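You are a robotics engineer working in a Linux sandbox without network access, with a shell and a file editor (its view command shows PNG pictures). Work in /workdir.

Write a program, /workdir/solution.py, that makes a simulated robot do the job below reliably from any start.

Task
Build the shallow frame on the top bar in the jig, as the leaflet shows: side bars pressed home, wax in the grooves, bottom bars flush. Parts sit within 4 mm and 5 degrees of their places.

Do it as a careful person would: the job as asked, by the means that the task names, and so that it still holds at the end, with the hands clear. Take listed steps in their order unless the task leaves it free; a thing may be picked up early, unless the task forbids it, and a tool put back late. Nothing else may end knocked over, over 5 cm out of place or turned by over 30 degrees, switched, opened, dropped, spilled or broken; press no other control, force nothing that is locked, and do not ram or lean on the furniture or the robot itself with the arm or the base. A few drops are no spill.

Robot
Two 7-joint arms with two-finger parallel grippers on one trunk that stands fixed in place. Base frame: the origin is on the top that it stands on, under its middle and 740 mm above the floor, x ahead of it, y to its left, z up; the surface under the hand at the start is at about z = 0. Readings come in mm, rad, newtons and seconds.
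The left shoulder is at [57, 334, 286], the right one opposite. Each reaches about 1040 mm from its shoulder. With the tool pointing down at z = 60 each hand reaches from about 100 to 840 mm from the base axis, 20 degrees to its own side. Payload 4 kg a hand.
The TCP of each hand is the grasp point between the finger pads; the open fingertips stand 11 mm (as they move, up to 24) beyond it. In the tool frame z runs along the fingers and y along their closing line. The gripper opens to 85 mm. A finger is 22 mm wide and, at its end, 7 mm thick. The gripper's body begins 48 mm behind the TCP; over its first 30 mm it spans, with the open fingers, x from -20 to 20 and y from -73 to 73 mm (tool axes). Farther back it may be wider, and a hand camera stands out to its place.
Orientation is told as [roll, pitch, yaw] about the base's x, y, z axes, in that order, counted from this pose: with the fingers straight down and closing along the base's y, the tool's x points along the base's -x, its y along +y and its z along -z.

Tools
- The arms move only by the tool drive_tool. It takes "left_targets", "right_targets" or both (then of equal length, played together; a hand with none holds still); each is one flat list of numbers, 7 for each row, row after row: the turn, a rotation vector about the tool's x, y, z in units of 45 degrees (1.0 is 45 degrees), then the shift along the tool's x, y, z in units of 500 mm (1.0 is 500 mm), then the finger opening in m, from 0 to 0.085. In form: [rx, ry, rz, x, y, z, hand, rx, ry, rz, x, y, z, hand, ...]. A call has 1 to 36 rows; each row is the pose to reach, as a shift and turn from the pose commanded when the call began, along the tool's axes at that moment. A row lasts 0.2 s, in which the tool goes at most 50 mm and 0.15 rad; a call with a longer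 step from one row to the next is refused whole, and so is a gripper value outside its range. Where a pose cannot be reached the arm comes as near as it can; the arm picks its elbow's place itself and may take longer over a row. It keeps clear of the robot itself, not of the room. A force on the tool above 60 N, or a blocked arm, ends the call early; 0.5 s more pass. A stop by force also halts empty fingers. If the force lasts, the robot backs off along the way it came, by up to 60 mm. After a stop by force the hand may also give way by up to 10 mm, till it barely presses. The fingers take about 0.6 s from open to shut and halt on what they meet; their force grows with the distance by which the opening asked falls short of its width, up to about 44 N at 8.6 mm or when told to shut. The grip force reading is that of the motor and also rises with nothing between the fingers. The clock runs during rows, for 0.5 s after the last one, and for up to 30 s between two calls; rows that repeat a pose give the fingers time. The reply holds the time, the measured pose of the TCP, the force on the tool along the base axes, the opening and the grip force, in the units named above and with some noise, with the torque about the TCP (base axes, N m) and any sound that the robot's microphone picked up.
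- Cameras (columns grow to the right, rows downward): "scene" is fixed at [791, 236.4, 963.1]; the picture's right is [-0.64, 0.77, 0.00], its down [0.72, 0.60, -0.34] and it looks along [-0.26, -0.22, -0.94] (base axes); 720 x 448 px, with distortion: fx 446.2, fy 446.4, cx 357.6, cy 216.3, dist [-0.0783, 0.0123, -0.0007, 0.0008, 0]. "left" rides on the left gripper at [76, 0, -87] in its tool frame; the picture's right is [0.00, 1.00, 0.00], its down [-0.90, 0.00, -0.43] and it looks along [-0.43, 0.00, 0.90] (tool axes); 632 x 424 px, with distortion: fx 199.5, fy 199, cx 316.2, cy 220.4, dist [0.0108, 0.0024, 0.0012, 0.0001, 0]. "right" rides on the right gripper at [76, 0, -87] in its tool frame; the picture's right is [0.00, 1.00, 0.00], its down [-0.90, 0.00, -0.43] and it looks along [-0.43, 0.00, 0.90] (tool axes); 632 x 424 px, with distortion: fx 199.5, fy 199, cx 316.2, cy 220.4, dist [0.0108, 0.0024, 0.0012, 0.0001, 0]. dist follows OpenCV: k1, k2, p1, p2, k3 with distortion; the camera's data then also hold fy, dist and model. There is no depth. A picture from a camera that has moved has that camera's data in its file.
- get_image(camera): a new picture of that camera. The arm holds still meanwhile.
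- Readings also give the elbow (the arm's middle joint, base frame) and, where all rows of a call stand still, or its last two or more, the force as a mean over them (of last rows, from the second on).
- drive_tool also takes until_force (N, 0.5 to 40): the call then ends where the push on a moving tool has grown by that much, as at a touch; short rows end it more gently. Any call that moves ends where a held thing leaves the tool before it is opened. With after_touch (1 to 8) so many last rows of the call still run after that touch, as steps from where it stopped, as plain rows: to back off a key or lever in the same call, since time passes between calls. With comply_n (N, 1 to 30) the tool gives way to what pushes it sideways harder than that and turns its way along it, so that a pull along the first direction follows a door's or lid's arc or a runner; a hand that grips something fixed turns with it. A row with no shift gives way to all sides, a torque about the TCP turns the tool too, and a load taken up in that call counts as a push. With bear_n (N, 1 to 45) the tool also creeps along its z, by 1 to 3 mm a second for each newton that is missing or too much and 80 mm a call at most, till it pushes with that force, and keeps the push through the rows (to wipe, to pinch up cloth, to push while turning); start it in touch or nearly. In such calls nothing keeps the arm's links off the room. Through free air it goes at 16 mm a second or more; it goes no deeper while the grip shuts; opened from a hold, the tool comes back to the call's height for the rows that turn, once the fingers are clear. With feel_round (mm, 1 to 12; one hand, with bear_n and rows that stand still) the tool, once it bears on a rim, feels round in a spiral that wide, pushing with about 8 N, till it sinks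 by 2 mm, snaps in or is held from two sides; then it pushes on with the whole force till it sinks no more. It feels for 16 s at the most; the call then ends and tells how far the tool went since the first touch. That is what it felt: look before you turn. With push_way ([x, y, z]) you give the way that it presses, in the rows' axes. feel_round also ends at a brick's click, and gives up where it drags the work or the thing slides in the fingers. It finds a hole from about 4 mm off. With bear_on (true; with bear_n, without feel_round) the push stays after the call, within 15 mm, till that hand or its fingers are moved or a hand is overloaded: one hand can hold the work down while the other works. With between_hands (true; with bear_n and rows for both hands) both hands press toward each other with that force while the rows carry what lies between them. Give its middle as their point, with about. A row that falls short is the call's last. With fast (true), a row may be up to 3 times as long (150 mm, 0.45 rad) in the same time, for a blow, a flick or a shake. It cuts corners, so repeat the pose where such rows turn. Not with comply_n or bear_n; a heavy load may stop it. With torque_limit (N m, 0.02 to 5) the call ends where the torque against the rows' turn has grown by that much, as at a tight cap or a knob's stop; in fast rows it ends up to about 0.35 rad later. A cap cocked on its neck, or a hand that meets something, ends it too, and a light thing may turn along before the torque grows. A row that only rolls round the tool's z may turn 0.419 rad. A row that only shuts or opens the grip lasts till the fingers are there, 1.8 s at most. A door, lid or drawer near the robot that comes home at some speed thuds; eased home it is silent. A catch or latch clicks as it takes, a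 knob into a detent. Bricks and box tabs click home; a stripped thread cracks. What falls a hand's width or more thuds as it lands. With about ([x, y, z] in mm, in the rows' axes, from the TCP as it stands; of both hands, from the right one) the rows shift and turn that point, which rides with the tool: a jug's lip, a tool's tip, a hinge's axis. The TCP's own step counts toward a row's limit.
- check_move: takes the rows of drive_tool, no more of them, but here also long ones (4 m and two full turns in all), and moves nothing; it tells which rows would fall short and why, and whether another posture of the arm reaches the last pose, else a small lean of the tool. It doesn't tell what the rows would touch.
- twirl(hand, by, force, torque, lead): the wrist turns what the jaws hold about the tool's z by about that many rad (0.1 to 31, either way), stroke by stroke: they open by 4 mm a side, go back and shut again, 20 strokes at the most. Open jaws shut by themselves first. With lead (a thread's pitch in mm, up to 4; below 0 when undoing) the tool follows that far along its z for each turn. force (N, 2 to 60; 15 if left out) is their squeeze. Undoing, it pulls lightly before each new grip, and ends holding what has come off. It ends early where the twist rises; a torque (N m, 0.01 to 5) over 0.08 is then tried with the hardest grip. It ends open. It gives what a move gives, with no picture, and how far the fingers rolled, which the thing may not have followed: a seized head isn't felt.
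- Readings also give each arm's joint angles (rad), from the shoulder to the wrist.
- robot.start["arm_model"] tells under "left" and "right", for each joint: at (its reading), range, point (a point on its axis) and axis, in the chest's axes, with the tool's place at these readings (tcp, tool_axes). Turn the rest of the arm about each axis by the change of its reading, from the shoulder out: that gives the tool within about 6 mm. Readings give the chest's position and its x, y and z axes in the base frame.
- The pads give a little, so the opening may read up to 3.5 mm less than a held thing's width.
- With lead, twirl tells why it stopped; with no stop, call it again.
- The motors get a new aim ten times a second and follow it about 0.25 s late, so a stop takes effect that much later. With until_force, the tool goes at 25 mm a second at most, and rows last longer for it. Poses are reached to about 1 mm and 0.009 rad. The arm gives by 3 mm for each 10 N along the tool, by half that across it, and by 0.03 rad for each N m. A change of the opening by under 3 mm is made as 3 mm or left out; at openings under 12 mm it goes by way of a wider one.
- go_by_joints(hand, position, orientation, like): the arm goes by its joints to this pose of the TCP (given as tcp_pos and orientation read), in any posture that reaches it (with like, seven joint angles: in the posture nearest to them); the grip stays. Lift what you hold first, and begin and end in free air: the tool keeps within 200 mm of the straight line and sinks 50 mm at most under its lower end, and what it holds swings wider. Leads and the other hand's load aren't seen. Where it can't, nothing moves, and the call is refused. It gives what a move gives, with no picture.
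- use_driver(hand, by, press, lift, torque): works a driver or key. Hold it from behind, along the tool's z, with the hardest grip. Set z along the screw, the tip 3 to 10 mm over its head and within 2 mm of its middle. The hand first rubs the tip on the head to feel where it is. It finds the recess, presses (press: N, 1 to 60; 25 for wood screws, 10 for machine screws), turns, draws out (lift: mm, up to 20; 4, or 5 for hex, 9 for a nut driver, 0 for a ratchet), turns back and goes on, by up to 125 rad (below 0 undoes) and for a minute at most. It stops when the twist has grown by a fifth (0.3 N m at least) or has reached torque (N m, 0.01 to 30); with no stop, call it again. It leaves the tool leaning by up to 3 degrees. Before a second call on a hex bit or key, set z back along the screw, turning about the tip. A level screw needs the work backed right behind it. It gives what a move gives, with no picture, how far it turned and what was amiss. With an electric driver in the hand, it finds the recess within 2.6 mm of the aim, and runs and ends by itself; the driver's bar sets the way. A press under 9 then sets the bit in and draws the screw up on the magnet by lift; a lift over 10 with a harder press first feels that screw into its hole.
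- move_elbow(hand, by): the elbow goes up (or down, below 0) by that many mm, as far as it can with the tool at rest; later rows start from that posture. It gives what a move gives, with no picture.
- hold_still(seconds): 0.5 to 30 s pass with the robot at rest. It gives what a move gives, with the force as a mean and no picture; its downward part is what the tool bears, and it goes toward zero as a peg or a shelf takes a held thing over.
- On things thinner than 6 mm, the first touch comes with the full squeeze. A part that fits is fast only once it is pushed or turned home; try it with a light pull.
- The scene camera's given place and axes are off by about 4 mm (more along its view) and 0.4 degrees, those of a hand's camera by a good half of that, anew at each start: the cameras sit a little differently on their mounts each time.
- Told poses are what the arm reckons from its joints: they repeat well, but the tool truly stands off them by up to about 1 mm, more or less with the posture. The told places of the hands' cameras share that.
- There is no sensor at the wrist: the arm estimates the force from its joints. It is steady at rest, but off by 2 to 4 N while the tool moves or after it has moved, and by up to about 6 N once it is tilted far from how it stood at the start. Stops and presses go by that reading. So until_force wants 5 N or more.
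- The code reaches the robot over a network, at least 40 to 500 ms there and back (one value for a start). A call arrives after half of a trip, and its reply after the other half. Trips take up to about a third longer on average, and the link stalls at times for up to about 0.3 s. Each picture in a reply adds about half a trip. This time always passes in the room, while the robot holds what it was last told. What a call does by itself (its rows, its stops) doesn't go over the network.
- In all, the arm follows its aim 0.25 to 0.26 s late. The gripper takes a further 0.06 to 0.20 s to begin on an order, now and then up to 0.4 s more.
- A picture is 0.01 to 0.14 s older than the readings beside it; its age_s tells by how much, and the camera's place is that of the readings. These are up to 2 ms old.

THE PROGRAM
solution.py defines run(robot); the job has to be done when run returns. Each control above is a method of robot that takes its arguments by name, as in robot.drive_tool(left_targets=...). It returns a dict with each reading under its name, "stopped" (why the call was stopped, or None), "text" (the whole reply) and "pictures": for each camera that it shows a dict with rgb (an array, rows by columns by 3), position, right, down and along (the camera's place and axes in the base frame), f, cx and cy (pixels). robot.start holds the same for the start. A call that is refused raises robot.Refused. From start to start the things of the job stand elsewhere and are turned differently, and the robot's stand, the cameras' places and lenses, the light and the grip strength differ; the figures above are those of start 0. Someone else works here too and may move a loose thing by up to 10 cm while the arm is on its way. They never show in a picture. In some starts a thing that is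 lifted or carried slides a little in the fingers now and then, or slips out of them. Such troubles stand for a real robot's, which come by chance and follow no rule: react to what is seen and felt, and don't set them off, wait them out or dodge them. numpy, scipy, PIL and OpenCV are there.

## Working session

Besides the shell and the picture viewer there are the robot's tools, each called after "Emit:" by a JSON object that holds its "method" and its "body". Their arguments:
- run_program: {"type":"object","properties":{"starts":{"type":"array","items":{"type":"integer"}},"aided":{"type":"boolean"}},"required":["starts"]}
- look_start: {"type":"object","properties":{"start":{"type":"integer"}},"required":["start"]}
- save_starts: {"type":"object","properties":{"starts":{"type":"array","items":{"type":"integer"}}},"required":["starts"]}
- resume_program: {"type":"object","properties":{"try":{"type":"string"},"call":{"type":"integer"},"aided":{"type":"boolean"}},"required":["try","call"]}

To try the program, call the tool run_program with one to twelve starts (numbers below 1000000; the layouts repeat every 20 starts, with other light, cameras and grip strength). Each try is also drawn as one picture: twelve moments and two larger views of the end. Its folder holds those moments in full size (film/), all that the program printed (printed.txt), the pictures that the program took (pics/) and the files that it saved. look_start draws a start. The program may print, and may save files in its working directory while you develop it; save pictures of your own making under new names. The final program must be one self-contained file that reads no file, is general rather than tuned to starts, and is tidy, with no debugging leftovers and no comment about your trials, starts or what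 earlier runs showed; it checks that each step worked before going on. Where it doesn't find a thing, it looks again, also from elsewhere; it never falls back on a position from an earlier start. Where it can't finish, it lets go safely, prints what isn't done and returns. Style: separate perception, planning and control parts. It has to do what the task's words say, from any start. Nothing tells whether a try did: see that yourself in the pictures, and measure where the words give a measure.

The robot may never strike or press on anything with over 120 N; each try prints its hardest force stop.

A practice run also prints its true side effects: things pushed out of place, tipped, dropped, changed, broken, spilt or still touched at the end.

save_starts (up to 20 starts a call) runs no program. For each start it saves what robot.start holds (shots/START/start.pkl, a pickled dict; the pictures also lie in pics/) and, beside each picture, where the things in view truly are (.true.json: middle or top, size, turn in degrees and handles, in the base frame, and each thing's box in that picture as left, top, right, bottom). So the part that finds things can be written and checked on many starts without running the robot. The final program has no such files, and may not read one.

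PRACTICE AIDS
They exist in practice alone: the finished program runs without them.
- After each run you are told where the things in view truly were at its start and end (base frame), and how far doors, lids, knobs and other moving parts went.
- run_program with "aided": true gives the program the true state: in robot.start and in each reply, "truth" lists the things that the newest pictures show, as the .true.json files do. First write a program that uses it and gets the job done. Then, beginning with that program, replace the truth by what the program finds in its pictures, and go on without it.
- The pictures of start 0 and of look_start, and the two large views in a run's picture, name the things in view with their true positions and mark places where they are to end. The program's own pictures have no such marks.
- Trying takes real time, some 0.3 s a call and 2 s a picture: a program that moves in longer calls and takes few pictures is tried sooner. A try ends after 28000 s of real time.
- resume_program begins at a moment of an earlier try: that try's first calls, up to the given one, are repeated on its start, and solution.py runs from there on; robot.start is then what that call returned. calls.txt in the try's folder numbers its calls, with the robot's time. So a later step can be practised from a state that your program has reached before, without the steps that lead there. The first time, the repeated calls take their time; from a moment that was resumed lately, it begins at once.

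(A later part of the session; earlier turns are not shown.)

View /workdir/v/a.png

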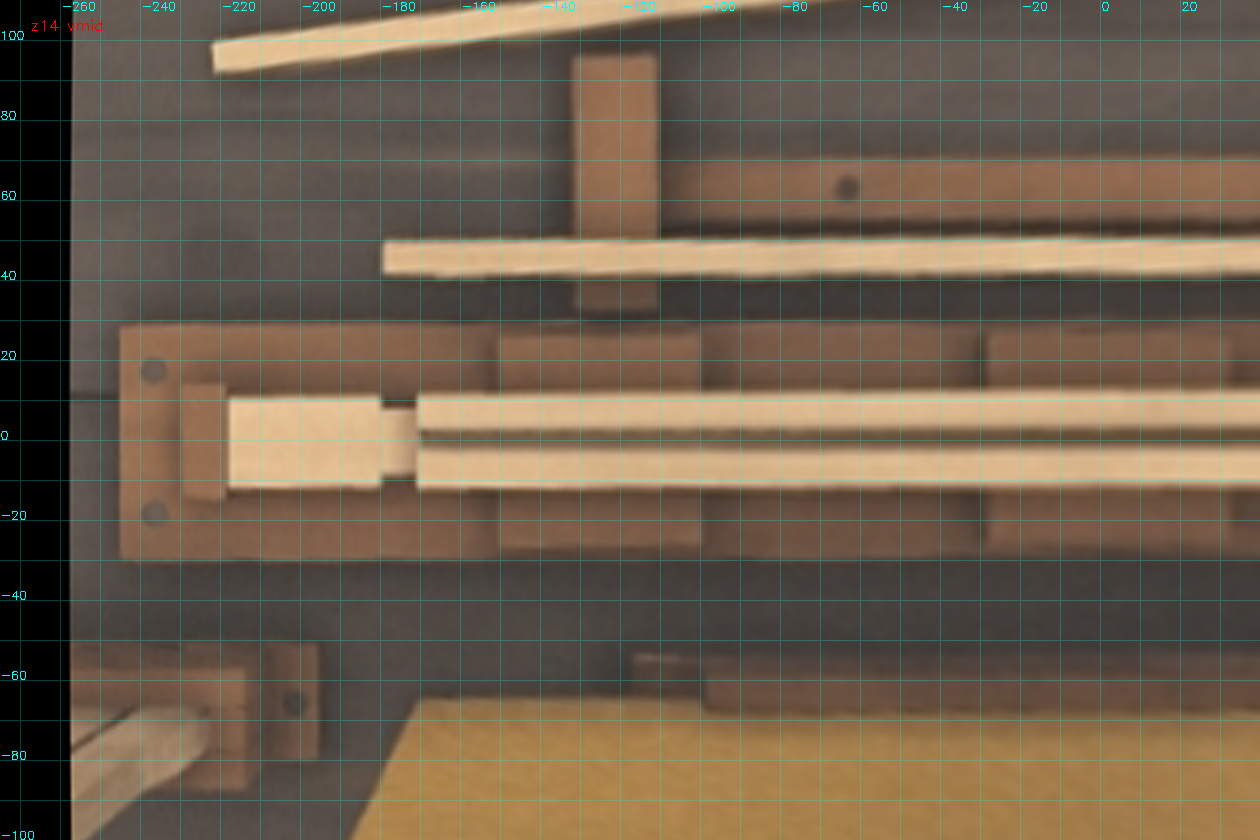

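View /workdir/v/b.png

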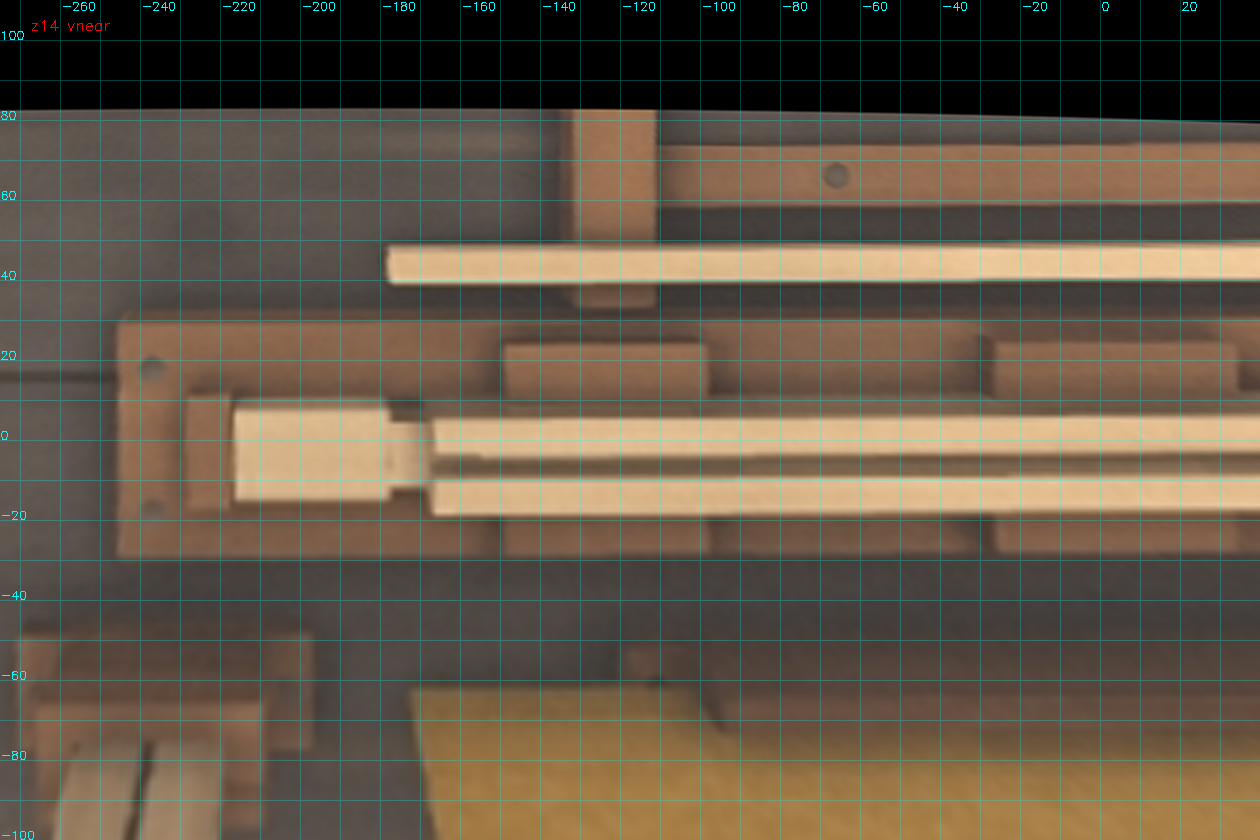

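```bash
cd /workdir && ls && ls src runs && cat src/a_geometry.py src/b_kit.py
```

```text
body.py
cam.py
dev.py
grid.py
kin.py
lib0.py
mont.py
pics
proto.py
runs
shots
solution.py
src
start0
t1.py
tab.py
v
runs:
002_start1
003_start0
004_start19
005_start19
006_start19
007_start19
008_start19
009_start19
010_start19
011_start19
012_start19
013_start19
014_start19
015_start19
016_start19
017_start0
017_start12
018_start1
018_start12
018_start2
018_start3
018_start4
018_start5
018_start6
018_start7
018_start8
018_start9
019_start9
020_start4

src:
a_geometry.py
b_kit.py
c_fit.py
"""Builds a shallow beehive frame on the top bar that lies in the jig.

Parts: geometry, the model of the kit, perception, planning, control, the job.
Lengths are in mm; angles are in degrees unless a name says otherwise.
"""
import itertools

import cv2
import numpy as np
from scipy.spatial.transform import Rotation


# ======================================================================
# Geometry
# ======================================================================

X, Y, Z = np.eye(3)


def turn(axis, degrees):
    """Rotation matrix about a unit axis."""
    return Rotation.from_rotvec(np.radians(degrees) * np.asarray(axis, float)).as_matrix()


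def turn_vector(matrix):
    """Rotation vector of a matrix, in degrees."""
    return np.degrees(Rotation.from_matrix(matrix).as_rotvec())


def unit(vectors):
    return vectors / np.linalg.norm(vectors, axis=-1, keepdims=True)


class Pose:
    """A rigid transform. `a @ b` chains two of them, `a(points)` maps points."""

    def __init__(self, p=(0, 0, 0), R=None):
        self.p = np.array(p, float)
        self.R = np.eye(3) if R is None else np.array(R, float)

    def __call__(self, points):
        return np.asarray(points, float) @ self.R.T + self.p

    def __matmul__(self, other):
        return Pose(self(other.p), self.R @ other.R)

    @property
    def inv(self):
        return Pose(-self.R.T @ self.p, self.R.T)

    def moved(self, shift):
        """The same pose shifted along the outer axes."""
        return Pose(self.p + shift, self.R)

    def ahead(self, distance):
        """The same pose shifted along its own z."""
        return self.moved(self.R[:, 2] * distance)


class Shape:
    """A union of convex blocks, each with eight corners and a colour."""

    BITS = np.array(list(itertools.product((0, 1), repeat=3)))
    EDGES = np.array([(a, b) for a, b in itertools.combinations(range(8), 2) if a ^ b in (1, 2, 4)])

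    def __init__(self, blocks):
        self.corners = np.array([corners for corners, _ in blocks], float)
        self.colours = np.array([colour for _, colour in blocks], float)
        normals, offsets = [], []
        for axis, side in itertools.product(range(3), (0, 1)):
            face = self.corners[:, self.BITS[:, axis] == side]
            normal = unit(np.cross(face[:, 3] - face[:, 0], face[:, 2] - face[:, 1]))
            outward = face.mean(1) - self.corners.mean(1)
            normal *= np.sign((normal * outward).sum(1, keepdims=True))
            normals.append(normal)
            offsets.append((normal * face.mean(1)).sum(1))
        self.normals, self.offsets = np.stack(normals, 1), np.stack(offsets, 1)

    def cast(self, origin, rays):
        """First hit of each ray: distance (inf for none), block number and face normal."""
        distance = np.full(len(rays), np.inf)
        number, normal = np.zeros(len(rays), int), np.zeros((len(rays), 3))
        for i, (normals, offsets) in enumerate(zip(self.normals, self.offsets)):
            slope = normals @ rays.T + 1e-12
            t = (offsets - normals @ origin)[:, None] / slope
            entry = np.where(slope < 0, t, -np.inf)
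            near, far = entry.max(0), np.where(slope > 0, t, np.inf).min(0)
            hit = np.flatnonzero((near < far) & (near > 0) & (near < distance))
            distance[hit], number[hit] = near[hit], i
            normal[hit] = normals[entry[:, hit].argmax(0)]
        return distance, number, normal


def block(colour, x, y, z, x_top=None, y_top=None):
    """An upright block; its top may have other bounds than its bottom."""
    xs, ys = (x, x_top or x), (y, y_top or y)
    return np.array([(xs[k][i], ys[k][j], z[k]) for i, j, k in Shape.BITS], float), colour


def mirrored(axis, blocks):
    """The blocks together with their mirror images."""
    return blocks + [(corners * (1 - 2 * axis), colour) for corners, colour in blocks]


def placed(pose, blocks):
    return [(pose(corners), colour) for corners, colour in blocks]


def span(half):
    return -half, half


# ======================================================================
# Model of the kit and of the gripper
# ======================================================================
# The kit's frame has its origin on the table under the middle of the jig,
# x along the top bar, away from the robot, and the wax rack on its -y side.

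PINE, GROOVE = (235, 205, 160), (125, 105, 78)
WAX, BROWN, GREY = (250, 195, 85), (158, 112, 85), (104, 100, 100)
UNKNOWN = (np.nan,) * 3

JIG_TOP, LUG_TOP, BODY_TOP = 14.0, 24.0, 32.0
NECK_X = 173.5
SIDE_LENGTH, SIDE_WIDTH, SIDE_THICKNESS = 140.0, 28.0, 9.0
FRAME_TOP = JIG_TOP + SIDE_LENGTH
WAX_LENGTH, WAX_HEIGHT, WAX_THICKNESS, WAX_HOME = 343.0, 124.0, 2.0, 26.0
BAR_LENGTH, BAR_WIDTH, SLOT_Y = 356.0, 8.0, 6.0

HOLDERS = {end: Pose((235 * end, -67, 8), turn(Z, 90)) for end in (-1, 1)}
NECKS = {end: Pose((NECK_X * end, 0, JIG_TOP)) for end in (-1, 1)}
RACK = Pose((0, -68, 8))
WAX_PLACE = Pose((0, 0, WAX_HOME))
SLOTS = {side: Pose((0, SLOT_Y * side, FRAME_TOP - BAR_WIDTH / 2)) for side in (-1, 1)}

JIG_BLOCKS = (
    [block(BROWN, span(246), span(30), (0, JIG_TOP)),
     block(BROWN, span(111), (56, 72), (0, 5)),
     block(BROWN, span(120), (-82, -54), (0, 8))]
    + mirrored(Y, [block(BROWN, span(30), (11.5, 26), (JIG_TOP, 21))]
               + mirrored(X, [block(BROWN, (100, 150), (11.5, 26), (JIG_TOP, 21))]))
    + mirrored(X, [block(BROWN, (216.5, 228), span(14), (JIG_TOP, 21)),
                   block(BROWN, (111, 133), (32, 96), (0, JIG_TOP)),
                   block(BROWN, (199, 271), (-82, -52), (0, 8)),
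                   block(BROWN, (210, 260), (-80, -54), (8, 35))])
    + placed(RACK, mirrored(Y, [block(BROWN, span(100), (1.7, 9), (0, 27))])))

TOP_BLOCKS = (
    [block(PINE, span(168.7), span(11), (JIG_TOP, WAX_HOME - 0.2)),
     block(GROOVE, span(168.7), span(2), (WAX_HOME - 0.2, WAX_HOME))]
    + mirrored(Y, [block(PINE, span(168.7), (2, 11), (WAX_HOME - 0.2, BODY_TOP))])
    + mirrored(X, [block(PINE, (168.7, 178.3), span(8), (JIG_TOP, LUG_TOP)),
                   block(PINE, (178.3, 216), span(11), (JIG_TOP, LUG_TOP))]))

SIDE_BLOCKS = (
    [block(PINE, span(4.5), span(8.2), (10, 12)),
     block(GROOVE, span(1.2), span(1.5), (12, SIDE_LENGTH))]
    + mirrored(Y, [block(PINE, span(4.5), (9.5, 17), (0, 3), y_top=(8.2, 17)),
                   block(PINE, span(4.5), (8.2, 17), (3, 12)),
                   block(PINE, span(4.5), (1.5, 17), (12, 44)),
                   block(PINE, span(4.5), (1.5, 17), (44, 60), y_top=(1.5, 14)),
                   block(PINE, span(4.5), (1.5, 14), (60, 132)),
                   block(PINE, span(4.5), (10.2, 14), (132, SIDE_LENGTH))]))

WAX_BLOCKS = [block(WAX, span(WAX_LENGTH / 2), span(WAX_THICKNESS / 2), (0, WAX_HEIGHT))]
BAR_BLOCKS = [block(PINE, span(BAR_LENGTH / 2), span(BAR_WIDTH / 2), span(BAR_WIDTH / 2))]

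JIG, TOP_BAR, SIDE_BAR = Shape(JIG_BLOCKS), Shape(TOP_BLOCKS), Shape(SIDE_BLOCKS)
WAX_SHEET, BOTTOM_BAR = Shape(WAX_BLOCKS), Shape(BAR_BLOCKS)

FINGERTIP = 24.0


def gripper_shape(opening):
    """A generous outline of the gripper in the tool frame: it hides what lies behind it."""
    inner = opening / 2
    tip = np.interp(opening, (20, 50, 85), (FINGERTIP, 21, 11)) + 1.5
    return Shape([block(UNKNOWN, span(40), span(48), (-200, -48))] + mirrored(Y, [
        block(UNKNOWN, span(12), (inner, inner + 17), (tip - 24, tip), y_top=(inner, inner + 10)),
        block(UNKNOWN, span(20), (min(inner, 10), 75), (-75, tip - 40),
              x_top=span(16), y_top=(inner, inner + 34)),
        block(UNKNOWN, span(15), (inner, inner + 26), (tip - 40, tip - 24), y_top=(inner, inner + 17))]))
```

```bash
cd /workdir && cat src/c_fit.py dev.py t1.py
```

```text
# ======================================================================
# Perception: fitting models to the edges in pictures
# ======================================================================

OPPONENT = np.array([[0.58, 0.58, 0.58], [1.1, 0.0, -1.1], [-0.7, 1.4, -0.7]])
PROFILE_STEP = 0.3
TEMPLATE = (np.arange(8) - 3.5) * 2 * PROFILE_STEP


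class Estimate:
    """A pose that a fit may change, within `sigma`: mm along and degrees about its own axes."""

    def __init__(self, pose, sigma=(0,) * 6, shape=None, pivot=(0, 0, 0)):
        self.prior, self.shape, self.pivot = pose, shape, np.array(pivot, float)
        self.sigma = np.array(sigma, float) * np.repeat((1, np.pi / 180), 3)
        self.delta = np.zeros(6)
        self.expected = self.matched = 0.0

    @property
    def pose(self):
        R = Rotation.from_rotvec(self.delta[3:]).as_matrix()
        return self.prior @ Pose(self.delta[:3] + self.pivot - R @ self.pivot, R)

    @property
    def free(self):
        return self.sigma.any()

    @property
    def support(self):
        """The share of its visible edges that the last fit found in the pictures."""
        return self.matched / max(self.expected, 1.0)

    def jacobian(self, points):
        """How points that ride with this pose move per unit of each of its six parameters."""
        pose = self.pose
        lever = points - pose(self.pivot)
        axes = pose.R.T
        shifts = np.broadcast_to(axes, (len(points), 3, 3))
        return np.concatenate([shifts, np.cross(axes, lever[:, None])], 1)


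class View:
    """A picture, its camera, and the grippers that may stand in the way."""

    def __init__(self, picture, mount, grippers, slack=(0,) * 6):
        self.rgb = np.asarray(picture["rgb"])
        self.image = cv2.GaussianBlur(self.rgb.astype(np.float32), (0, 0), 0.6) @ OPPONENT.T.astype(np.float32)
        axes = np.array([picture["right"], picture["down"], picture["along"]], float).T
        self.told = Pose(picture["position"], Rotation.from_matrix(axes).as_matrix())
        self.focal = np.array([picture["f"], picture.get("fy", picture["f"])], float)
        self.centre = np.array([picture["cx"], picture["cy"]], float)
        self.dist = np.array(picture.get("dist", np.zeros(5)), float)
        self.size = np.array(self.rgb.shape[1::-1])
        self.mount, self.grippers = mount, grippers
        self.slack = Estimate(Pose(), slack)

    @property
    def camera(self):
        return self.told @ self.mount.pose @ self.slack.pose

    def project(self, points):
        """Pixel places of points; those behind the camera or far aside land outside the picture."""
        local = self.camera.inv(points)
        xy = np.clip(local[..., :2] / np.maximum(local[..., 2:], 1e-3), -2.2, 2.2)
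        x, y = xy[..., 0], xy[..., 1]
        k1, k2, p1, p2, k3 = self.dist
        r2 = x * x + y * y
        radial = 1 + r2 * (k1 + r2 * (k2 + r2 * k3))
        bent = np.stack([x * radial + 2 * p1 * x * y + p2 * (r2 + 2 * x * x),
                         y * radial + 2 * p2 * x * y + p1 * (r2 + 2 * y * y)], -1)
        return np.where(local[..., 2:] > 5, bent * self.focal + self.centre, -1e3)

    def rays(self, pixels):
        flat = ((pixels - self.centre) / self.focal).reshape(-1, 1, 2)
        xy = cv2.undistortPoints(flat, np.eye(3), self.dist).reshape(-1, 2)
        return unit(np.c_[xy, np.ones(len(xy))]) @ self.camera.R.T

    def inside(self, pixels, margin=0):
        return ((pixels >= margin) & (pixels <= self.size - 1 - margin)).all(-1)

    def render(self, pixels, things):
        """What the model shows at these pixels: colour, distance, thing number and block number."""
        origin, rays = self.camera.p, self.rays(pixels)
        distance = np.where(rays[:, 2] < -0.05, origin[2] / np.maximum(-rays[:, 2], 0.05), 1e4)
        colour = np.tile(np.array(GREY, float), (len(rays), 1))
        owner, number = np.full(len(rays), -1), np.zeros(len(rays), int)
        for i, thing in enumerate(list(things) + self.grippers):
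            pose = thing.pose
            reach, hit_block, normal = thing.shape.cast(pose.inv(origin), rays @ pose.R)
            hit = reach < distance
            shade = np.interp(normal[hit] @ pose.R[2], (-1, 0, 0.3, 1), (0.4, 0.66, 0.85, 1))
            colour[hit] = thing.shape.colours[hit_block[hit]] * shade[:, None]
            distance[hit], owner[hit], number[hit] = reach[hit], i, hit_block[hit]
        shape = pixels.shape[:-1]
        return colour.reshape(shape + (3,)), distance.reshape(shape), owner.reshape(shape), number.reshape(shape)


class EdgeSamples:
    """Points on the edges of a thing that a view should show, with the colour steps across them."""

    SPACING = 4.0

    def __init__(self, view, things, index):
        self.view, self.thing = view, things[index]
        self._spread()
        if len(self.local):
            self._keep_visible(things, index)
        if len(self.local):
            self._predict_steps(things)

    def _keep(self, mask):
        for name in ("local", "tangent", "edge"):
            setattr(self, name, getattr(self, name)[mask])

    def _spread(self):
        ends = self.thing.shape.corners[:, Shape.EDGES].reshape(-1, 2, 3)
        world = self.thing.pose(ends)
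        length = np.linalg.norm(ends[:, 1] - ends[:, 0], axis=1)
        depth = np.maximum(self.view.camera.inv(world)[..., 2].mean(1), 80)
        count = np.clip(np.ceil(length * self.view.focal[0] / depth / self.SPACING), 2, 40).astype(int)
        self.edge = np.repeat(np.arange(len(ends)), count)
        share = np.concatenate([(np.arange(n) + 1) / (n + 1) for n in count])[:, None]
        along = (ends[:, 1] - ends[:, 0])[self.edge]
        self.local, self.tangent = ends[self.edge, 0] + share * along, unit(along)
        _, pixels, _, scale = self.locate()
        self._keep(self.view.inside(pixels, 6) & (scale * length[self.edge] > 3))

    def _keep_visible(self, things, index):
        world, pixels, across, _ = self.locate()
        sides = pixels[:, None] + across[:, None] * np.array([-0.15, 0.15])[:, None]
        colour, distance, owner, number = self.view.render(sides, things)
        gap = distance - np.linalg.norm(world - self.view.camera.p, axis=1)[:, None]
        own = (owner == index) & (number == (self.edge // len(Shape.EDGES))[:, None]) & (abs(gap) < 2)
        with np.errstate(invalid="ignore"):
            contrast = np.linalg.norm(colour[:, 1] - colour[:, 0], axis=1) > 15
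        self._keep(own.any(1) & (gap > -2).all(1) & contrast)

    def _predict_steps(self, things):
        _, pixels, across, _ = self.locate()
        colour = self.view.render(pixels[:, None] + across[:, None] * TEMPLATE[:, None], things)[0]
        steps = np.diff(colour @ OPPONENT.T, axis=1)
        known = np.isfinite(steps).all((1, 2))
        self._keep(known)
        self.steps = steps[known]
        self.weight = np.minimum(1, 6 / np.bincount(self.edge, minlength=1)[self.edge]) ** 0.6

    def locate(self):
        """World points, their pixels, the unit normals of the edges there, and pixels per mm along them."""
        pose = self.thing.pose
        world = pose(self.local)
        pixels = self.view.project(world)
        along = self.view.project(pose(self.local + 0.1 * self.tangent)) - pixels
        scale = np.linalg.norm(along, axis=1) + 1e-9
        return world, pixels, along[:, ::-1] * (1, -1) / scale[:, None], 10 * scale

    def match(self, radius):
        """Offset to the best edge in the picture within the radius, its strength, and the expected one."""
        _, pixels, across, _ = self.locate()
        half = int(np.ceil(radius / PROFILE_STEP))
        offsets = np.arange(-half - 8, half + 9) * PROFILE_STEP
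        profile = 0
        for aside in (-1.0, 0.0, 1.0):
            start = pixels + aside * across[:, ::-1] * (1, -1)
            at = (start[:, None] + across[:, None] * offsets[:, None]).astype(np.float32)
            profile = profile + cv2.remap(self.view.image, at, None, cv2.INTER_CUBIC,
                                          borderMode=cv2.BORDER_REPLICATE) / 3
        slope = (profile[:, 4:] - profile[:, :-4]) * 2.2
        expected = np.linalg.norm(self.steps, axis=(1, 2))
        response = sum(np.einsum("nkc,nc->nk", slope[:, 2 * j:2 * j + 2 * half + 1], self.steps[:, j])
                       for j in range(self.steps.shape[1])) / expected[:, None]
        left, mid, right = response[:, :-2], response[:, 1:-1], response[:, 2:]
        shifts = np.arange(1 - half, half) * PROFILE_STEP
        merit = np.where((mid > left) & (mid >= right), mid, 0) * np.exp(-(shifts / radius) ** 2)
        rows, best = np.arange(len(mid)), merit.argmax(1)
        left, mid, right = left[rows, best], mid[rows, best], right[rows, best]
        fine = np.clip(0.5 * (right - left) / np.maximum(2 * mid - left - right, 1e-6), -1, 1)
        return shifts[best] + fine * PROFILE_STEP, np.where(merit[rows, best] > 0, mid, 0), expected

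    def jacobians(self):
        """Pixels across the edge per unit of each parameter, for every estimate that bears on it."""
        world, pixels, across, _ = self.locate()
        moved = self.view.project(world[:, None] + 0.05 * np.eye(3)) - pixels[:, None]
        gradient = np.einsum("nak,nk->na", moved, across) / 0.05
        camera = Estimate(self.view.camera).jacobian(world)
        seen = -np.einsum("npa,na->np", camera, gradient)
        own = np.einsum("npa,na->np", self.thing.jacobian(world), gradient)
        return (self.thing, own), (self.view.mount, seen), (self.view.slack, seen)


def fit(views, things, scenery=(), radii=(5, 3, 2, 1.5)):
    """Moves the free estimates till the edges of the things lie on those in the pictures."""
    world = list(things) + list(scenery)
    candidates = list(things) + [view.slack for view in views] + [view.mount for view in views]
    free = [estimate for estimate in dict.fromkeys(candidates) if estimate.free]
    column = {estimate: 6 * i for i, estimate in enumerate(free)}
    sigma = np.concatenate([estimate.sigma for estimate in free] + [np.zeros(0)])
    for stage, radius in enumerate(radii):
        if stage in (0, 2):
            groups = [EdgeSamples(view, world, i) for view in views for i in range(len(things))]
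            groups = [group for group in groups if len(group.local)]
        for thing in things:
            thing.expected = thing.matched = 0.0
        if not groups:
            return
        blocks, offsets, weights = [], [], []
        for group in groups:
            offset, strength, expected = group.match(radius)
            found = strength > np.maximum(0.15 * expected, 5)
            trust = group.weight * np.minimum(expected / 100, 1)
            group.thing.expected += trust.sum()
            group.thing.matched += (trust * found * np.exp(-(offset / 0.8) ** 4)).sum()
            rows = np.zeros((len(offset), len(sigma)))
            for estimate, jacobian in group.jacobians():
                if estimate in column:
                    rows[:, column[estimate]:column[estimate] + 6] = jacobian
            noise = 0.2 + 10 / np.maximum(np.minimum(strength, expected), 1)
            blocks.append(rows * sigma)
            offsets.append(offset)
            weights.append(found * group.weight / noise ** 2)
        if free:
            scaled = np.concatenate([estimate.delta for estimate in free]) / np.maximum(sigma, 1e-12)
            step = robust_step(np.vstack(blocks), np.concatenate(offsets), np.concatenate(weights), scaled, radius)
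            for estimate in free:
                estimate.delta = estimate.delta + (step * sigma)[column[estimate]:column[estimate] + 6]
    return groups


def robust_step(rows, offsets, weights, state, radius):
    """Least-squares step under a unit Gaussian prior that lets go of outliers bit by bit."""
    step = np.zeros(len(state))
    for scale in np.geomspace(radius, 0.5, 8):
        weighted = rows.T * (weights / (1 + ((offsets - rows @ step) / scale) ** 2) ** 2)
        step = np.linalg.solve(weighted @ rows + np.eye(len(state)), weighted @ offsets - state)
    return step

import pickle,glob,time,os
_src=''.join(open(f).read() for f in sorted(glob.glob('/workdir/src/[a-z]_*.py')))
exec(compile(_src,'all','exec'))
np.set_printoptions(precision=2,suppress=True,linewidth=170)
R0_=np.diag([-1.,1.,-1.])
def toolpose(s,h): return Pose(s[h+'_tcp_pos'],Rotation.from_euler('xyz',s[h+'_orientation']).as_matrix()@R0_)
def ld(run,name):
    f=sorted(glob.glob('/workdir/runs/%s/*%s.pkl'%(run,name)))[0]; return pickle.load(open(f,'rb'))
def mkview(d,mount,slack=(0,)*6,hands=('left',)):
    p=list(d['pictures'].values())[0]; s=d['state']
    v=View(p,mount,[Estimate(toolpose(s,h),shape=gripper_shape(s[h+'_grip_width'])) for h in hands],slack); v.state=s; v.truth=d.get('truth'); return v
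def overlay(view,things,scenery=(),crop=None,sc=3,radius=1.5,title=''):
    x0,y0,x1,y1=crop or (0,0,*view.size)
    im=cv2.resize(np.ascontiguousarray(view.rgb[y0:y1,x0:x1,::-1]),None,fx=sc,fy=sc,interpolation=cv2.INTER_CUBIC)
    w=list(things)+list(scenery)
    for i in range(len(things)):
        g=EdgeSamples(view,w,i)
        if not len(g.local): continue
        _,px,ac,_=g.locate(); off,st,ex=g.match(radius)
        for p,a,o,s,e in zip(px,ac,off,st,ex):
            q=((p-[x0,y0]+0.5)*sc-0.5); ok=s>max(0.15*e,5); t=a[::-1]*[1,-1]*sc*0.8
            col=(0,0,255) if not ok else (0,255,0) if abs(o)<0.35 else (0,255,255) if abs(o)<0.7 else (255,0,255)
            cv2.line(im,tuple(int(v) for v in np.round((q-t)*16)),tuple(int(v) for v in np.round((q+t)*16)),col,1,cv2.LINE_AA,4)
    cv2.putText(im,title,(4,16),0,0.5,(255,255,0)); return im
def maskim(view):
    u,v=np.meshgrid(np.arange(0,view.size[0],2.),np.arange(0,view.size[1],2.)); c=view.render(np.stack([u,v],-1),[])[0]
    m=cv2.resize(np.isnan(c[...,0]).astype(np.uint8),tuple(int(x) for x in view.size)); im=np.clip(view.rgb[:,:,::-1]*1.6,0,255).astype(np.uint8).copy()
    cv2.drawContours(im,cv2.findContours(m,cv2.RETR_LIST,cv2.CHAIN_APPROX_NONE)[0],-1,(0,255,0),1); return im
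def tile(ims,cols):
    H=max(i.shape[0] for i in ims);W=max(i.shape[1] for i in ims)
    ims=[cv2.copyMakeBorder(i,0,H-i.shape[0],0,W-i.shape[1],0) for i in ims]
    while len(ims)%cols: ims.append(np.zeros_like(ims[0]))
    return np.vstack([np.hstack(ims[i:i+cols]) for i in range(0,len(ims),cols)])
def show(e): return np.r_[e.pose.p,turn_vector(e.pose.R)]
def tr(truth,n): return [t for t in truth if n in t['name']]
def barpose(t):
    return Pose(t['centre'],turn(Z,(t['yaw']+90)%180-90))
from dev import *
for run in ['018_start%d'%i for i in (1,2,3,4,5,6,7,8,9,12)]:
    mount=Estimate(Pose(),(2,2,2,.3,.3,.3))
    vs=[mkview(ld(run,n),mount,(.3,.3,.3,.02,.02,.02)) for n in ('over','vfar','vmid','vnear','pre1')]
    K=Pose(tr(vs[0].truth,'top bar')[0]['centre'])@Pose((0,0,-23))
    top=Estimate(K,(5,5,0,0,0,1),TOP_BAR); jig=Estimate(K,shape=JIG)
    sides=[Estimate(K@HOLDERS[e],(2,2,0,1,1,1),SIDE_BAR) for e in (-1,1)]
    wax=Estimate(K@RACK,(3,1,0,1.5,0,.3),WAX_SHEET)
    bars=[Estimate(barpose(t),shape=BOTTOM_BAR) for t in tr(vs[0].truth,'bottom')]
    t=time.time(); th=[top,wax]+sides; fit(vs,th,[jig]+bars)
    print(run,'%.1fs'%(time.time()-t),'mount',show(mount),'top',show(top)[[0,1,5]],'sup',np.array([x.support for x in th]))
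    print('      wax',show(wax),'sides',sides[0].pose([0,0,140]),sides[1].pose([0,0,140]))
    if run=='018_start4':
        cv2.imwrite('v/a.png',tile([overlay(vs[1],th+[jig],bars,(180,0,440,260)),overlay(vs[3],th+[jig],bars,(220,20,480,280)),overlay(vs[2],th+[jig],bars,(180,0,440,260)),overlay(vs[4],th+[jig],bars,(220,20,480,280))],2))
        cv2.imwrite('v/b.png',tile([maskim(mkview(ld(run,n),mount)) for n in ('over','pre1','far_h24','near_h24','preb0','wax_h')],2))
```

```bash
cd /workdir && cat lib0.py proto.py
```

```text
import numpy as np, cv2, pickle
from scipy.spatial.transform import Rotation as Rot
R0=np.diag([-1.,1.,-1.])
def ori2R(o): return Rot.from_euler('xyz',o).as_matrix()@R0
def R2ori(R): return Rot.from_matrix(R@R0.T).as_euler('xyz')
def RPY(r=0,p=0,y=0): return ori2R(np.radians([r,p,y]))
class Arm:
    def __init__(s,robot,hand):
        s.r=robot; s.h=hand; s.upd(robot.start); s.g=round(s.w/1000,4); s.sync()
    def sync(s): s.cp,s.cR=s.p.copy(),s.R.copy()
    def upd(s,d):
        s.d=d; s.p=np.array(d[s.h+'_tcp_pos'],float); s.R=ori2R(d[s.h+'_orientation'])
        s.f=np.array(d[s.h+'_contact_force']); s.w=d[s.h+'_grip_width']
    def drive(s,rows,**kw):
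        d=s.r.drive_tool(**{s.h+'_targets':[float(x) for r in rows for x in r]},**kw); s.upd(d)
        ex=[l for l in d['text'].split('\n') if not l.startswith(('time:','left_','right_','chest','left joints allow','right joints allow'))]
        ex=[l for l in ex if 'as much as' not in l]
        if ex: print('   >>',' | '.join(ex).replace('the force on the tool changed by as much as was asked; the commanded pose now lies on the row\'s line, as far along as the tool got','touch'))
        return d
    def go(s,p,R=None,g=None,step=45,rep=0,**kw):
        if R is None: R=s.cR
        p=np.array(p,float)
        if g is not None: s.g=g
        g=min(s.g,0.085)
        dp=s.cR.T@(p-s.cp); rv=Rot.from_matrix(s.cR.T@R).as_rotvec()
        n=int(max(1,np.ceil(np.linalg.norm(dp)/step),np.ceil(np.linalg.norm(rv)/0.13)))
        n=min(n,36-rep)
        rows=[list(rv*k/n/(np.pi/4))+list(dp*k/n/500)+[g] for k in range(1,n+1)]
        rows+=[rows[-1]]*rep
        d=s.drive(rows,**kw)
        if d['stopped'] and 'line' in d['stopped']:
            u=p-s.cp; t=np.clip((s.p-s.cp)@u/(u@u),0,1); s.cp=s.cp+t*u; s.cR=s.cR@Rot.from_rotvec(rv*t).as_matrix()
        elif d['stopped'] or 'bear_n' in kw: s.sync()
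        else: s.cp,s.cR=p,R
        if np.linalg.norm(s.cp-s.p)>3 and not kw and not rep: print('   SHORT',(s.p-s.cp).round(1),s.d[s.h+'_joint angles'])
        return d
    def path(s,poses,**kw):
        rows=[list(Rot.from_matrix(s.cR.T@R).as_rotvec()/(np.pi/4))+list(s.cR.T@(np.array(p,float)-s.cp)/500)+[min(s.g,0.085)] for p,R in poses]
        d=s.drive(rows,**kw); s.cp,s.cR=np.array(poses[-1][0],float),poses[-1][1]
        if d['stopped']: s.sync()
        return d
    def roll(s,a):
        n=int(np.ceil(abs(a)/2.5))
        for i in range(n):
            s.path([(s.cp,s.cR@Rot.from_rotvec([0,0,a/n*k/8]).as_matrix()) for k in range(1,9)])
    def joints(s,p,R,like=None):
        kw={} if like is None else {'like':[float(x) for x in like]}
        d=s.r.go_by_joints(hand=s.h,position=[float(x) for x in p],orientation=[float(x) for x in R2ori(R)],**kw); s.upd(d); s.cp,s.cR=np.array(p,float),R
        return d
    def st(s,t=''):
        print(t,s.h[0],'t',s.d['time'],'p',s.p,'o',np.degrees(R2ori(s.R)).round(2),'f',s.f,'m',s.d[s.h+'_moment'],'w',s.w,'gf',s.d[s.h+'_gripper_force'])
    def q(s): print('   q',s.d[s.h+'_joint angles'],'elbow',s.d[s.h+'_elbow'])
    def pic(s,name,cam=None):
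        d=s.r.get_image(camera=cam or s.h); p=d['pictures'][cam or s.h]; d['state']=s.d
        pickle.dump(d,open(name+'.pkl','wb'))
        cv2.imwrite(name+'.png',p['rgb'][:,:,::-1]); return d
    def grip(s,g,n=3):
        s.g=g; return s.drive([[0]*6+[g]]*n)
def tru(d,name=None):
    for t in d['truth']:
        if name is None or name in t['name']: print('   truth',t['name'],t['centre'],t['yaw'],t['tilt'],t['foot_top_z'])
class Dropped(Exception): pass
LOG=[]
def parts(d,n): return [t for t in d['truth'] if n in t['name']]
def near(d,n,p): return min(parts(d,n),key=lambda t:np.linalg.norm(np.array(t['centre'])-p))
class A2(Arm):
    held=None; rel=None; n=0
    def drive(s,rows,**kw):
        d=s.r.drive_tool(**{s.h+'_targets':[float(x) for r in rows for x in r]},**kw); s.upd(d); s.watch(d); return d
    def watch(s,d):
        ex=[l for l in d['text'].split('\n') if not l.startswith(('time:','left_','right_','chest','left joints allow','right joints allow','stops so far')) and 'as much as was asked' not in l and l!='heard: snap']
        if ex: print('   >>',d['time'],' | '.join(ex)[:300])
        if s.held:
            g=s.p+s.R@(s.rel if s.rel is not None else np.zeros(3))
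            t=near(d,s.held,g); rel=s.R.T@(np.array(t['centre'])-s.p)
            if s.rel is None: s.rel=rel; s.tilt=t['tilt']
            elif np.linalg.norm(rel-s.rel)>2.5 or (abs(t['tilt']-s.tilt)>1 and 'wax' in s.held):
                print('   SLIDE',s.held[:8],d['time'],'tcp',s.p.round(),'rel',s.rel.round(),'->',rel.round(),'tilt',s.tilt,t['tilt'],t['foot_top_z']); s.rel=rel; s.tilt=t['tilt']
            if s.w<1 or (d['stopped'] and 'left the' in d['stopped']): raise Dropped()
    def pic(s,name,cam=None):
        s.n+=1; return Arm.pic(s,'%02d_%s'%(s.n,name),cam)
    def settle(s,p,R=None):
        p=np.array(p,float); s.go(p,R)
        for i in range(2):
            e=p-s.p
            if np.abs(e).max()<0.5: break
            s.go(s.cp+e)
    def take(s,name):
        s.grip(0,1); s.held=name; s.rel=None; s.drive([[0]*6+[0]])
    def free(s,g):
        s.held=None; s.grip(g,2)
def press(L,top,dz=3,n=22):
    p0=L.p.copy(); f0=L.f.copy(); c=L.cp.copy(); ff=np.zeros(2); last=0
    for k in range(1,n+1):
        c[2]-=dz; c[:2]+=ff
        d=L.go(c.copy(),rep=1); f=L.f-f0
        e=(L.p-p0)[:2]-0.2*f[:2]
        c[:2]-=0.7*e; ff-=0.3*e
        if 'snap' in d['text']: print('  snap between',round(last,1),round(f[2],1),'dp',(L.p-p0).round(1)); return True
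        last=f[2]
        if f[2]>top or d['stopped'] or np.abs((L.p-p0)).max()>4: break
    print('  no snap',f.round(1),(L.p-p0).round(1)); return False
QA=[0.15,0.63,-0.5,1.12,0.28,1.45,2.5]; QB=[-0.14,1.01,-1.46,2.02,1.21,0.82,2.88]
def seat(L,R,goal,tag):
    def foot(): return near(L.d,'side',L.p)['foot_top_z'][0]
    L.go([goal[0],goal[1],L.p[2]-foot()+70],R); L.pic(tag+'_h60')
    L.settle([goal[0],goal[1],L.p[2]-foot()+38]); L.pic(tag+'_h24'); out=[]
    t=near(L.d,'side',L.p); o=(np.array(goal[:2])-t['centre'][:2])*1.5; o[np.abs(o)<1.6]=0
    for dx,dy in [(0,0),(1,0),(-1,0),(0,1),(0,-1),(2,0),(-2,0),(0,2),(0,-2),(3,0),(-3,0),(0,3),(0,-3)]:
        L.settle([goal[0]+dx+o[0],goal[1]+dy+o[1],L.p[2]-foot()+36])
        d=L.go(L.cp-[0,0,25],until_force=6,step=4); out.append(((L.p[:2]-goal[:2]).round(1).tolist(),foot()))
        if foot()<19: break
        L.go(L.cp+[0,0,6])
    else: print(out); raise Dropped()
    print(tag,out); L.pic(tag+'_in')
    L.held=None
    ok='snap' in d['text'] or press(L,23)
    L.go(L.p*1); L.free(0.05 if tag=='far' else 0.03)
    L.go(L.cp-R[:,2]*60); L.pic(tag+'_done'); L.go(L.cp*[1,1,0]+[0,0,260])
    return ok
def tip_press(L,x,y,th):
    R=RPY(0,-th,0); tip=R@[11 if th else 0,0,24]
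    L.go(np.array([x,y,230])-tip,R,g=0.017); L.settle(np.array([x,y,163])-tip)
    d=L.go(L.cp-[0,0,14],until_force=6,step=3)
    if d['stopped']: press(L,50)
    L.go(np.array([x,y,230])-tip)
def run(robot):
    L=A2(robot,'left'); Rt=A2(robot,'right')
    try: job(robot,L,Rt)
    except Dropped:
        print('DROPPED',L.held,L.d['time'],L.p); L.held=None
        robot.hold_still(seconds=1); L.pic('drop'); d=L.pic('drop_s','scene')
        for t in d['truth']: print('  ',t['name'],t['centre'],t['yaw'],t['tilt'])
def job(robot,L,Rt):
    Rt.go([Rt.p[0],Rt.p[1],450],RPY()); Rt.go([330,-300,450])
    L.go([L.p[0],L.p[1],380],RPY()); L.joints([400,100,380],RPY(0,-15,0),[0.1,0.3,-0.7,1.5,0.4,1.4,2.2]); L.pic('over'); L.pic('scene','scene')
    x0,y0,_=parts(L.d,'top bar')[0]['centre']
    L.go([x0+170,y0-30,230],RPY(0,-30,0)); L.pic('vfar')
    L.go([x0-60,y0,230],RPY()); L.pic('vmid')
    L.go([x0-150,y0+40,290],RPY())
    R=RPY(0,-25,-90); L.joints([x0-200,y0+10,270],R,QB); L.go([x0-200,y0-10,230]); L.pic('vnear'); L.pic('s','scene')
    b=np.array(near(L.d,'side',[x0-235,-35,78])['centre'])+[0,0,40]
    L.go(b-R[:,2]*70,g=0.05); L.pic('pre1'); L.go(b); L.take('side'); L.pic('grip1')
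    L.go(b+[0,0,50],step=15); L.go(b+[0,0,170]); R=RPY(0,-25,0); L.go([x0-60,y0+30,300],R); L.pic('carry1')
    L.go([x0+173.5,y0,260])
    if not seat(L,R,[x0+173.5,y0,84],'far'): tip_press(L,x0+173.5,y0,20)
    R=RPY(0,-35,0); L.pic('s','scene'); b=np.array(near(L.d,'side',[x0+235,-35,78])['centre'])+[0,0,48]
    L.go(b+[-60,0,120],R,g=0.03); L.go(b-R[:,2]*70); L.pic('pre2'); L.go(b); L.take('side'); L.pic('grip2')
    L.go(b+[0,0,45],step=15); L.go(b+[-60,0,185]); L.go([450,60,320]); L.pic('carry2')
    L.roll(-np.pi); L.go(L.cp,Rot.from_euler('z',-90,degrees=True).as_matrix()@L.cR); L.roll(-np.pi); R=RPY(0,-35,-90); L.go([x0-173.5,y0,290],R)
    ok=seat(L,R,[x0-173.5,y0,84],'near')
    L.go([450,60,320]); L.roll(np.pi); L.go(L.cp,Rot.from_euler('z',90,degrees=True).as_matrix()@L.cR); L.roll(np.pi)
    L.joints([x0-60,y0+30,300],RPY(),QA)
    if not ok: tip_press(L,x0-173.5,y0,0)
    L.go([x0-130,y0,230],RPY(),g=0.085); L.pic('fnear'); L.go([x0+130,y0,230],RPY(0,-20,0)); L.pic('ffar'); L.pic('s','scene')
    w=np.array(parts(L.d,'wax')[0]['centre'])+[0,0,40]
    L.go(w+[0,0,120],RPY(),g=0.02); L.go(w+[0,0,60]); L.pic('prew'); L.settle(w); L.take('wax')
    L.go(w+[0,0,40],step=15); L.go(w+[0,0,180]); L.go([x0,y0,290]); L.settle([x0,y0,L.p[2]-parts(L.d,'wax')[0]['foot_top_z'][0]+161]); zz=L.p[2]-280; L.pic('wax_h'); L.pic('wax_hs','scene'); Rt.pic('wax_hr')
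    t=parts(L.d,'wax')[0]; print('wax hover',t['centre'],t['tilt'],t['foot_top_z'],L.p)
    L.go(L.cp-[0,0,25],until_force=5,step=4); f0=L.f.copy(); m0=np.array(L.d['left_moment']); log=[]
    for z in [220,200,192,184,176,168,158,147]:
        d=L.go(L.cp*[1,1,0]+[0,0,z+zz],until_force=5,step=5); dm=np.array(L.d['left_moment'])-m0
        log.append('%d:%.1f/%.1f/%.2f/%.1f'%(L.p[2]-zz-120,L.p[0]-x0,(L.f-f0)[2],dm[1],(L.f-f0)[0]))
        if d['stopped'] or abs(dm[1])>0.35: L.go(L.cp+[0,0,5]); break
    print('  ',' '.join(log)); L.free(0.012); t=parts(L.d,'wax')[0]; print('wax',t['centre'],t['tilt'],t['foot_top_z'])
    L.go(L.cp*[1,1,0]+[0,0,230],g=0.085); L.pic('wax_done')
    if t['centre'][2]>90: return
    for i,y in enumerate((y0-6,y0+6)):
        L.go([x0-20,y0+90,260],RPY()); L.pic('bars%d'%i); L.pic('s','scene')
        t=min([t for t in parts(L.d,'bottom') if t['centre'][2]<60],key=lambda t:t['centre'][1])
        c=np.array(t['centre']); yaw=(t['yaw']+90)%180-90; lean=12 if c[1]<y0+70 else 0
        R=RPY(-lean,0,yaw); p=c-R[:,2]*(20.5 if lean else 22)
        L.go(p-R[:,2]*180,R,g=0.018); L.go(p-R[:,2]*40); L.pic('preb%d'%i); L.go(p-R[:,2]*12); t2=near(L.d,'bottom',c)
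        if np.linalg.norm(np.array(t2['centre'])-c)>2: print('MOVED',c,t2['centre'])
        d=L.go(p,until_force=6); L.take('bottom'); print('bar',c,t['tilt'],'rel',L.rel.round(1),L.w,bool(d['stopped']))
        L.go(p-R[:,2]*40,step=15); L.go(p-R[:,2]*190); L.go([x0,y,225],RPY()); L.settle([x0,y,190]); L.pic('bar_h%d'%i); L.pic('bar_hs%d'%i,'scene')
        t=near(L.d,'bottom',L.p); print('  hover',t['centre'],t['tilt'],t['foot_top_z'])
        L.go(L.cp*[1,1,0]+[0,0,175 if i==0 else 179.5],until_force=5,step=3); L.free(0.014); L.go(L.cp+[0,0,40]); t=near(L.d,'bottom',[x0,y,150]); print('  set',t['centre'],t['tilt'],t['foot_top_z'])
    L.go([x0-130,y0,230],RPY(),g=0.085); L.pic('enear'); L.go([x0+130,y0,230],RPY(0,-20,0)); L.pic('efar'); L.go([x0-60,y0+100,300],RPY())
```

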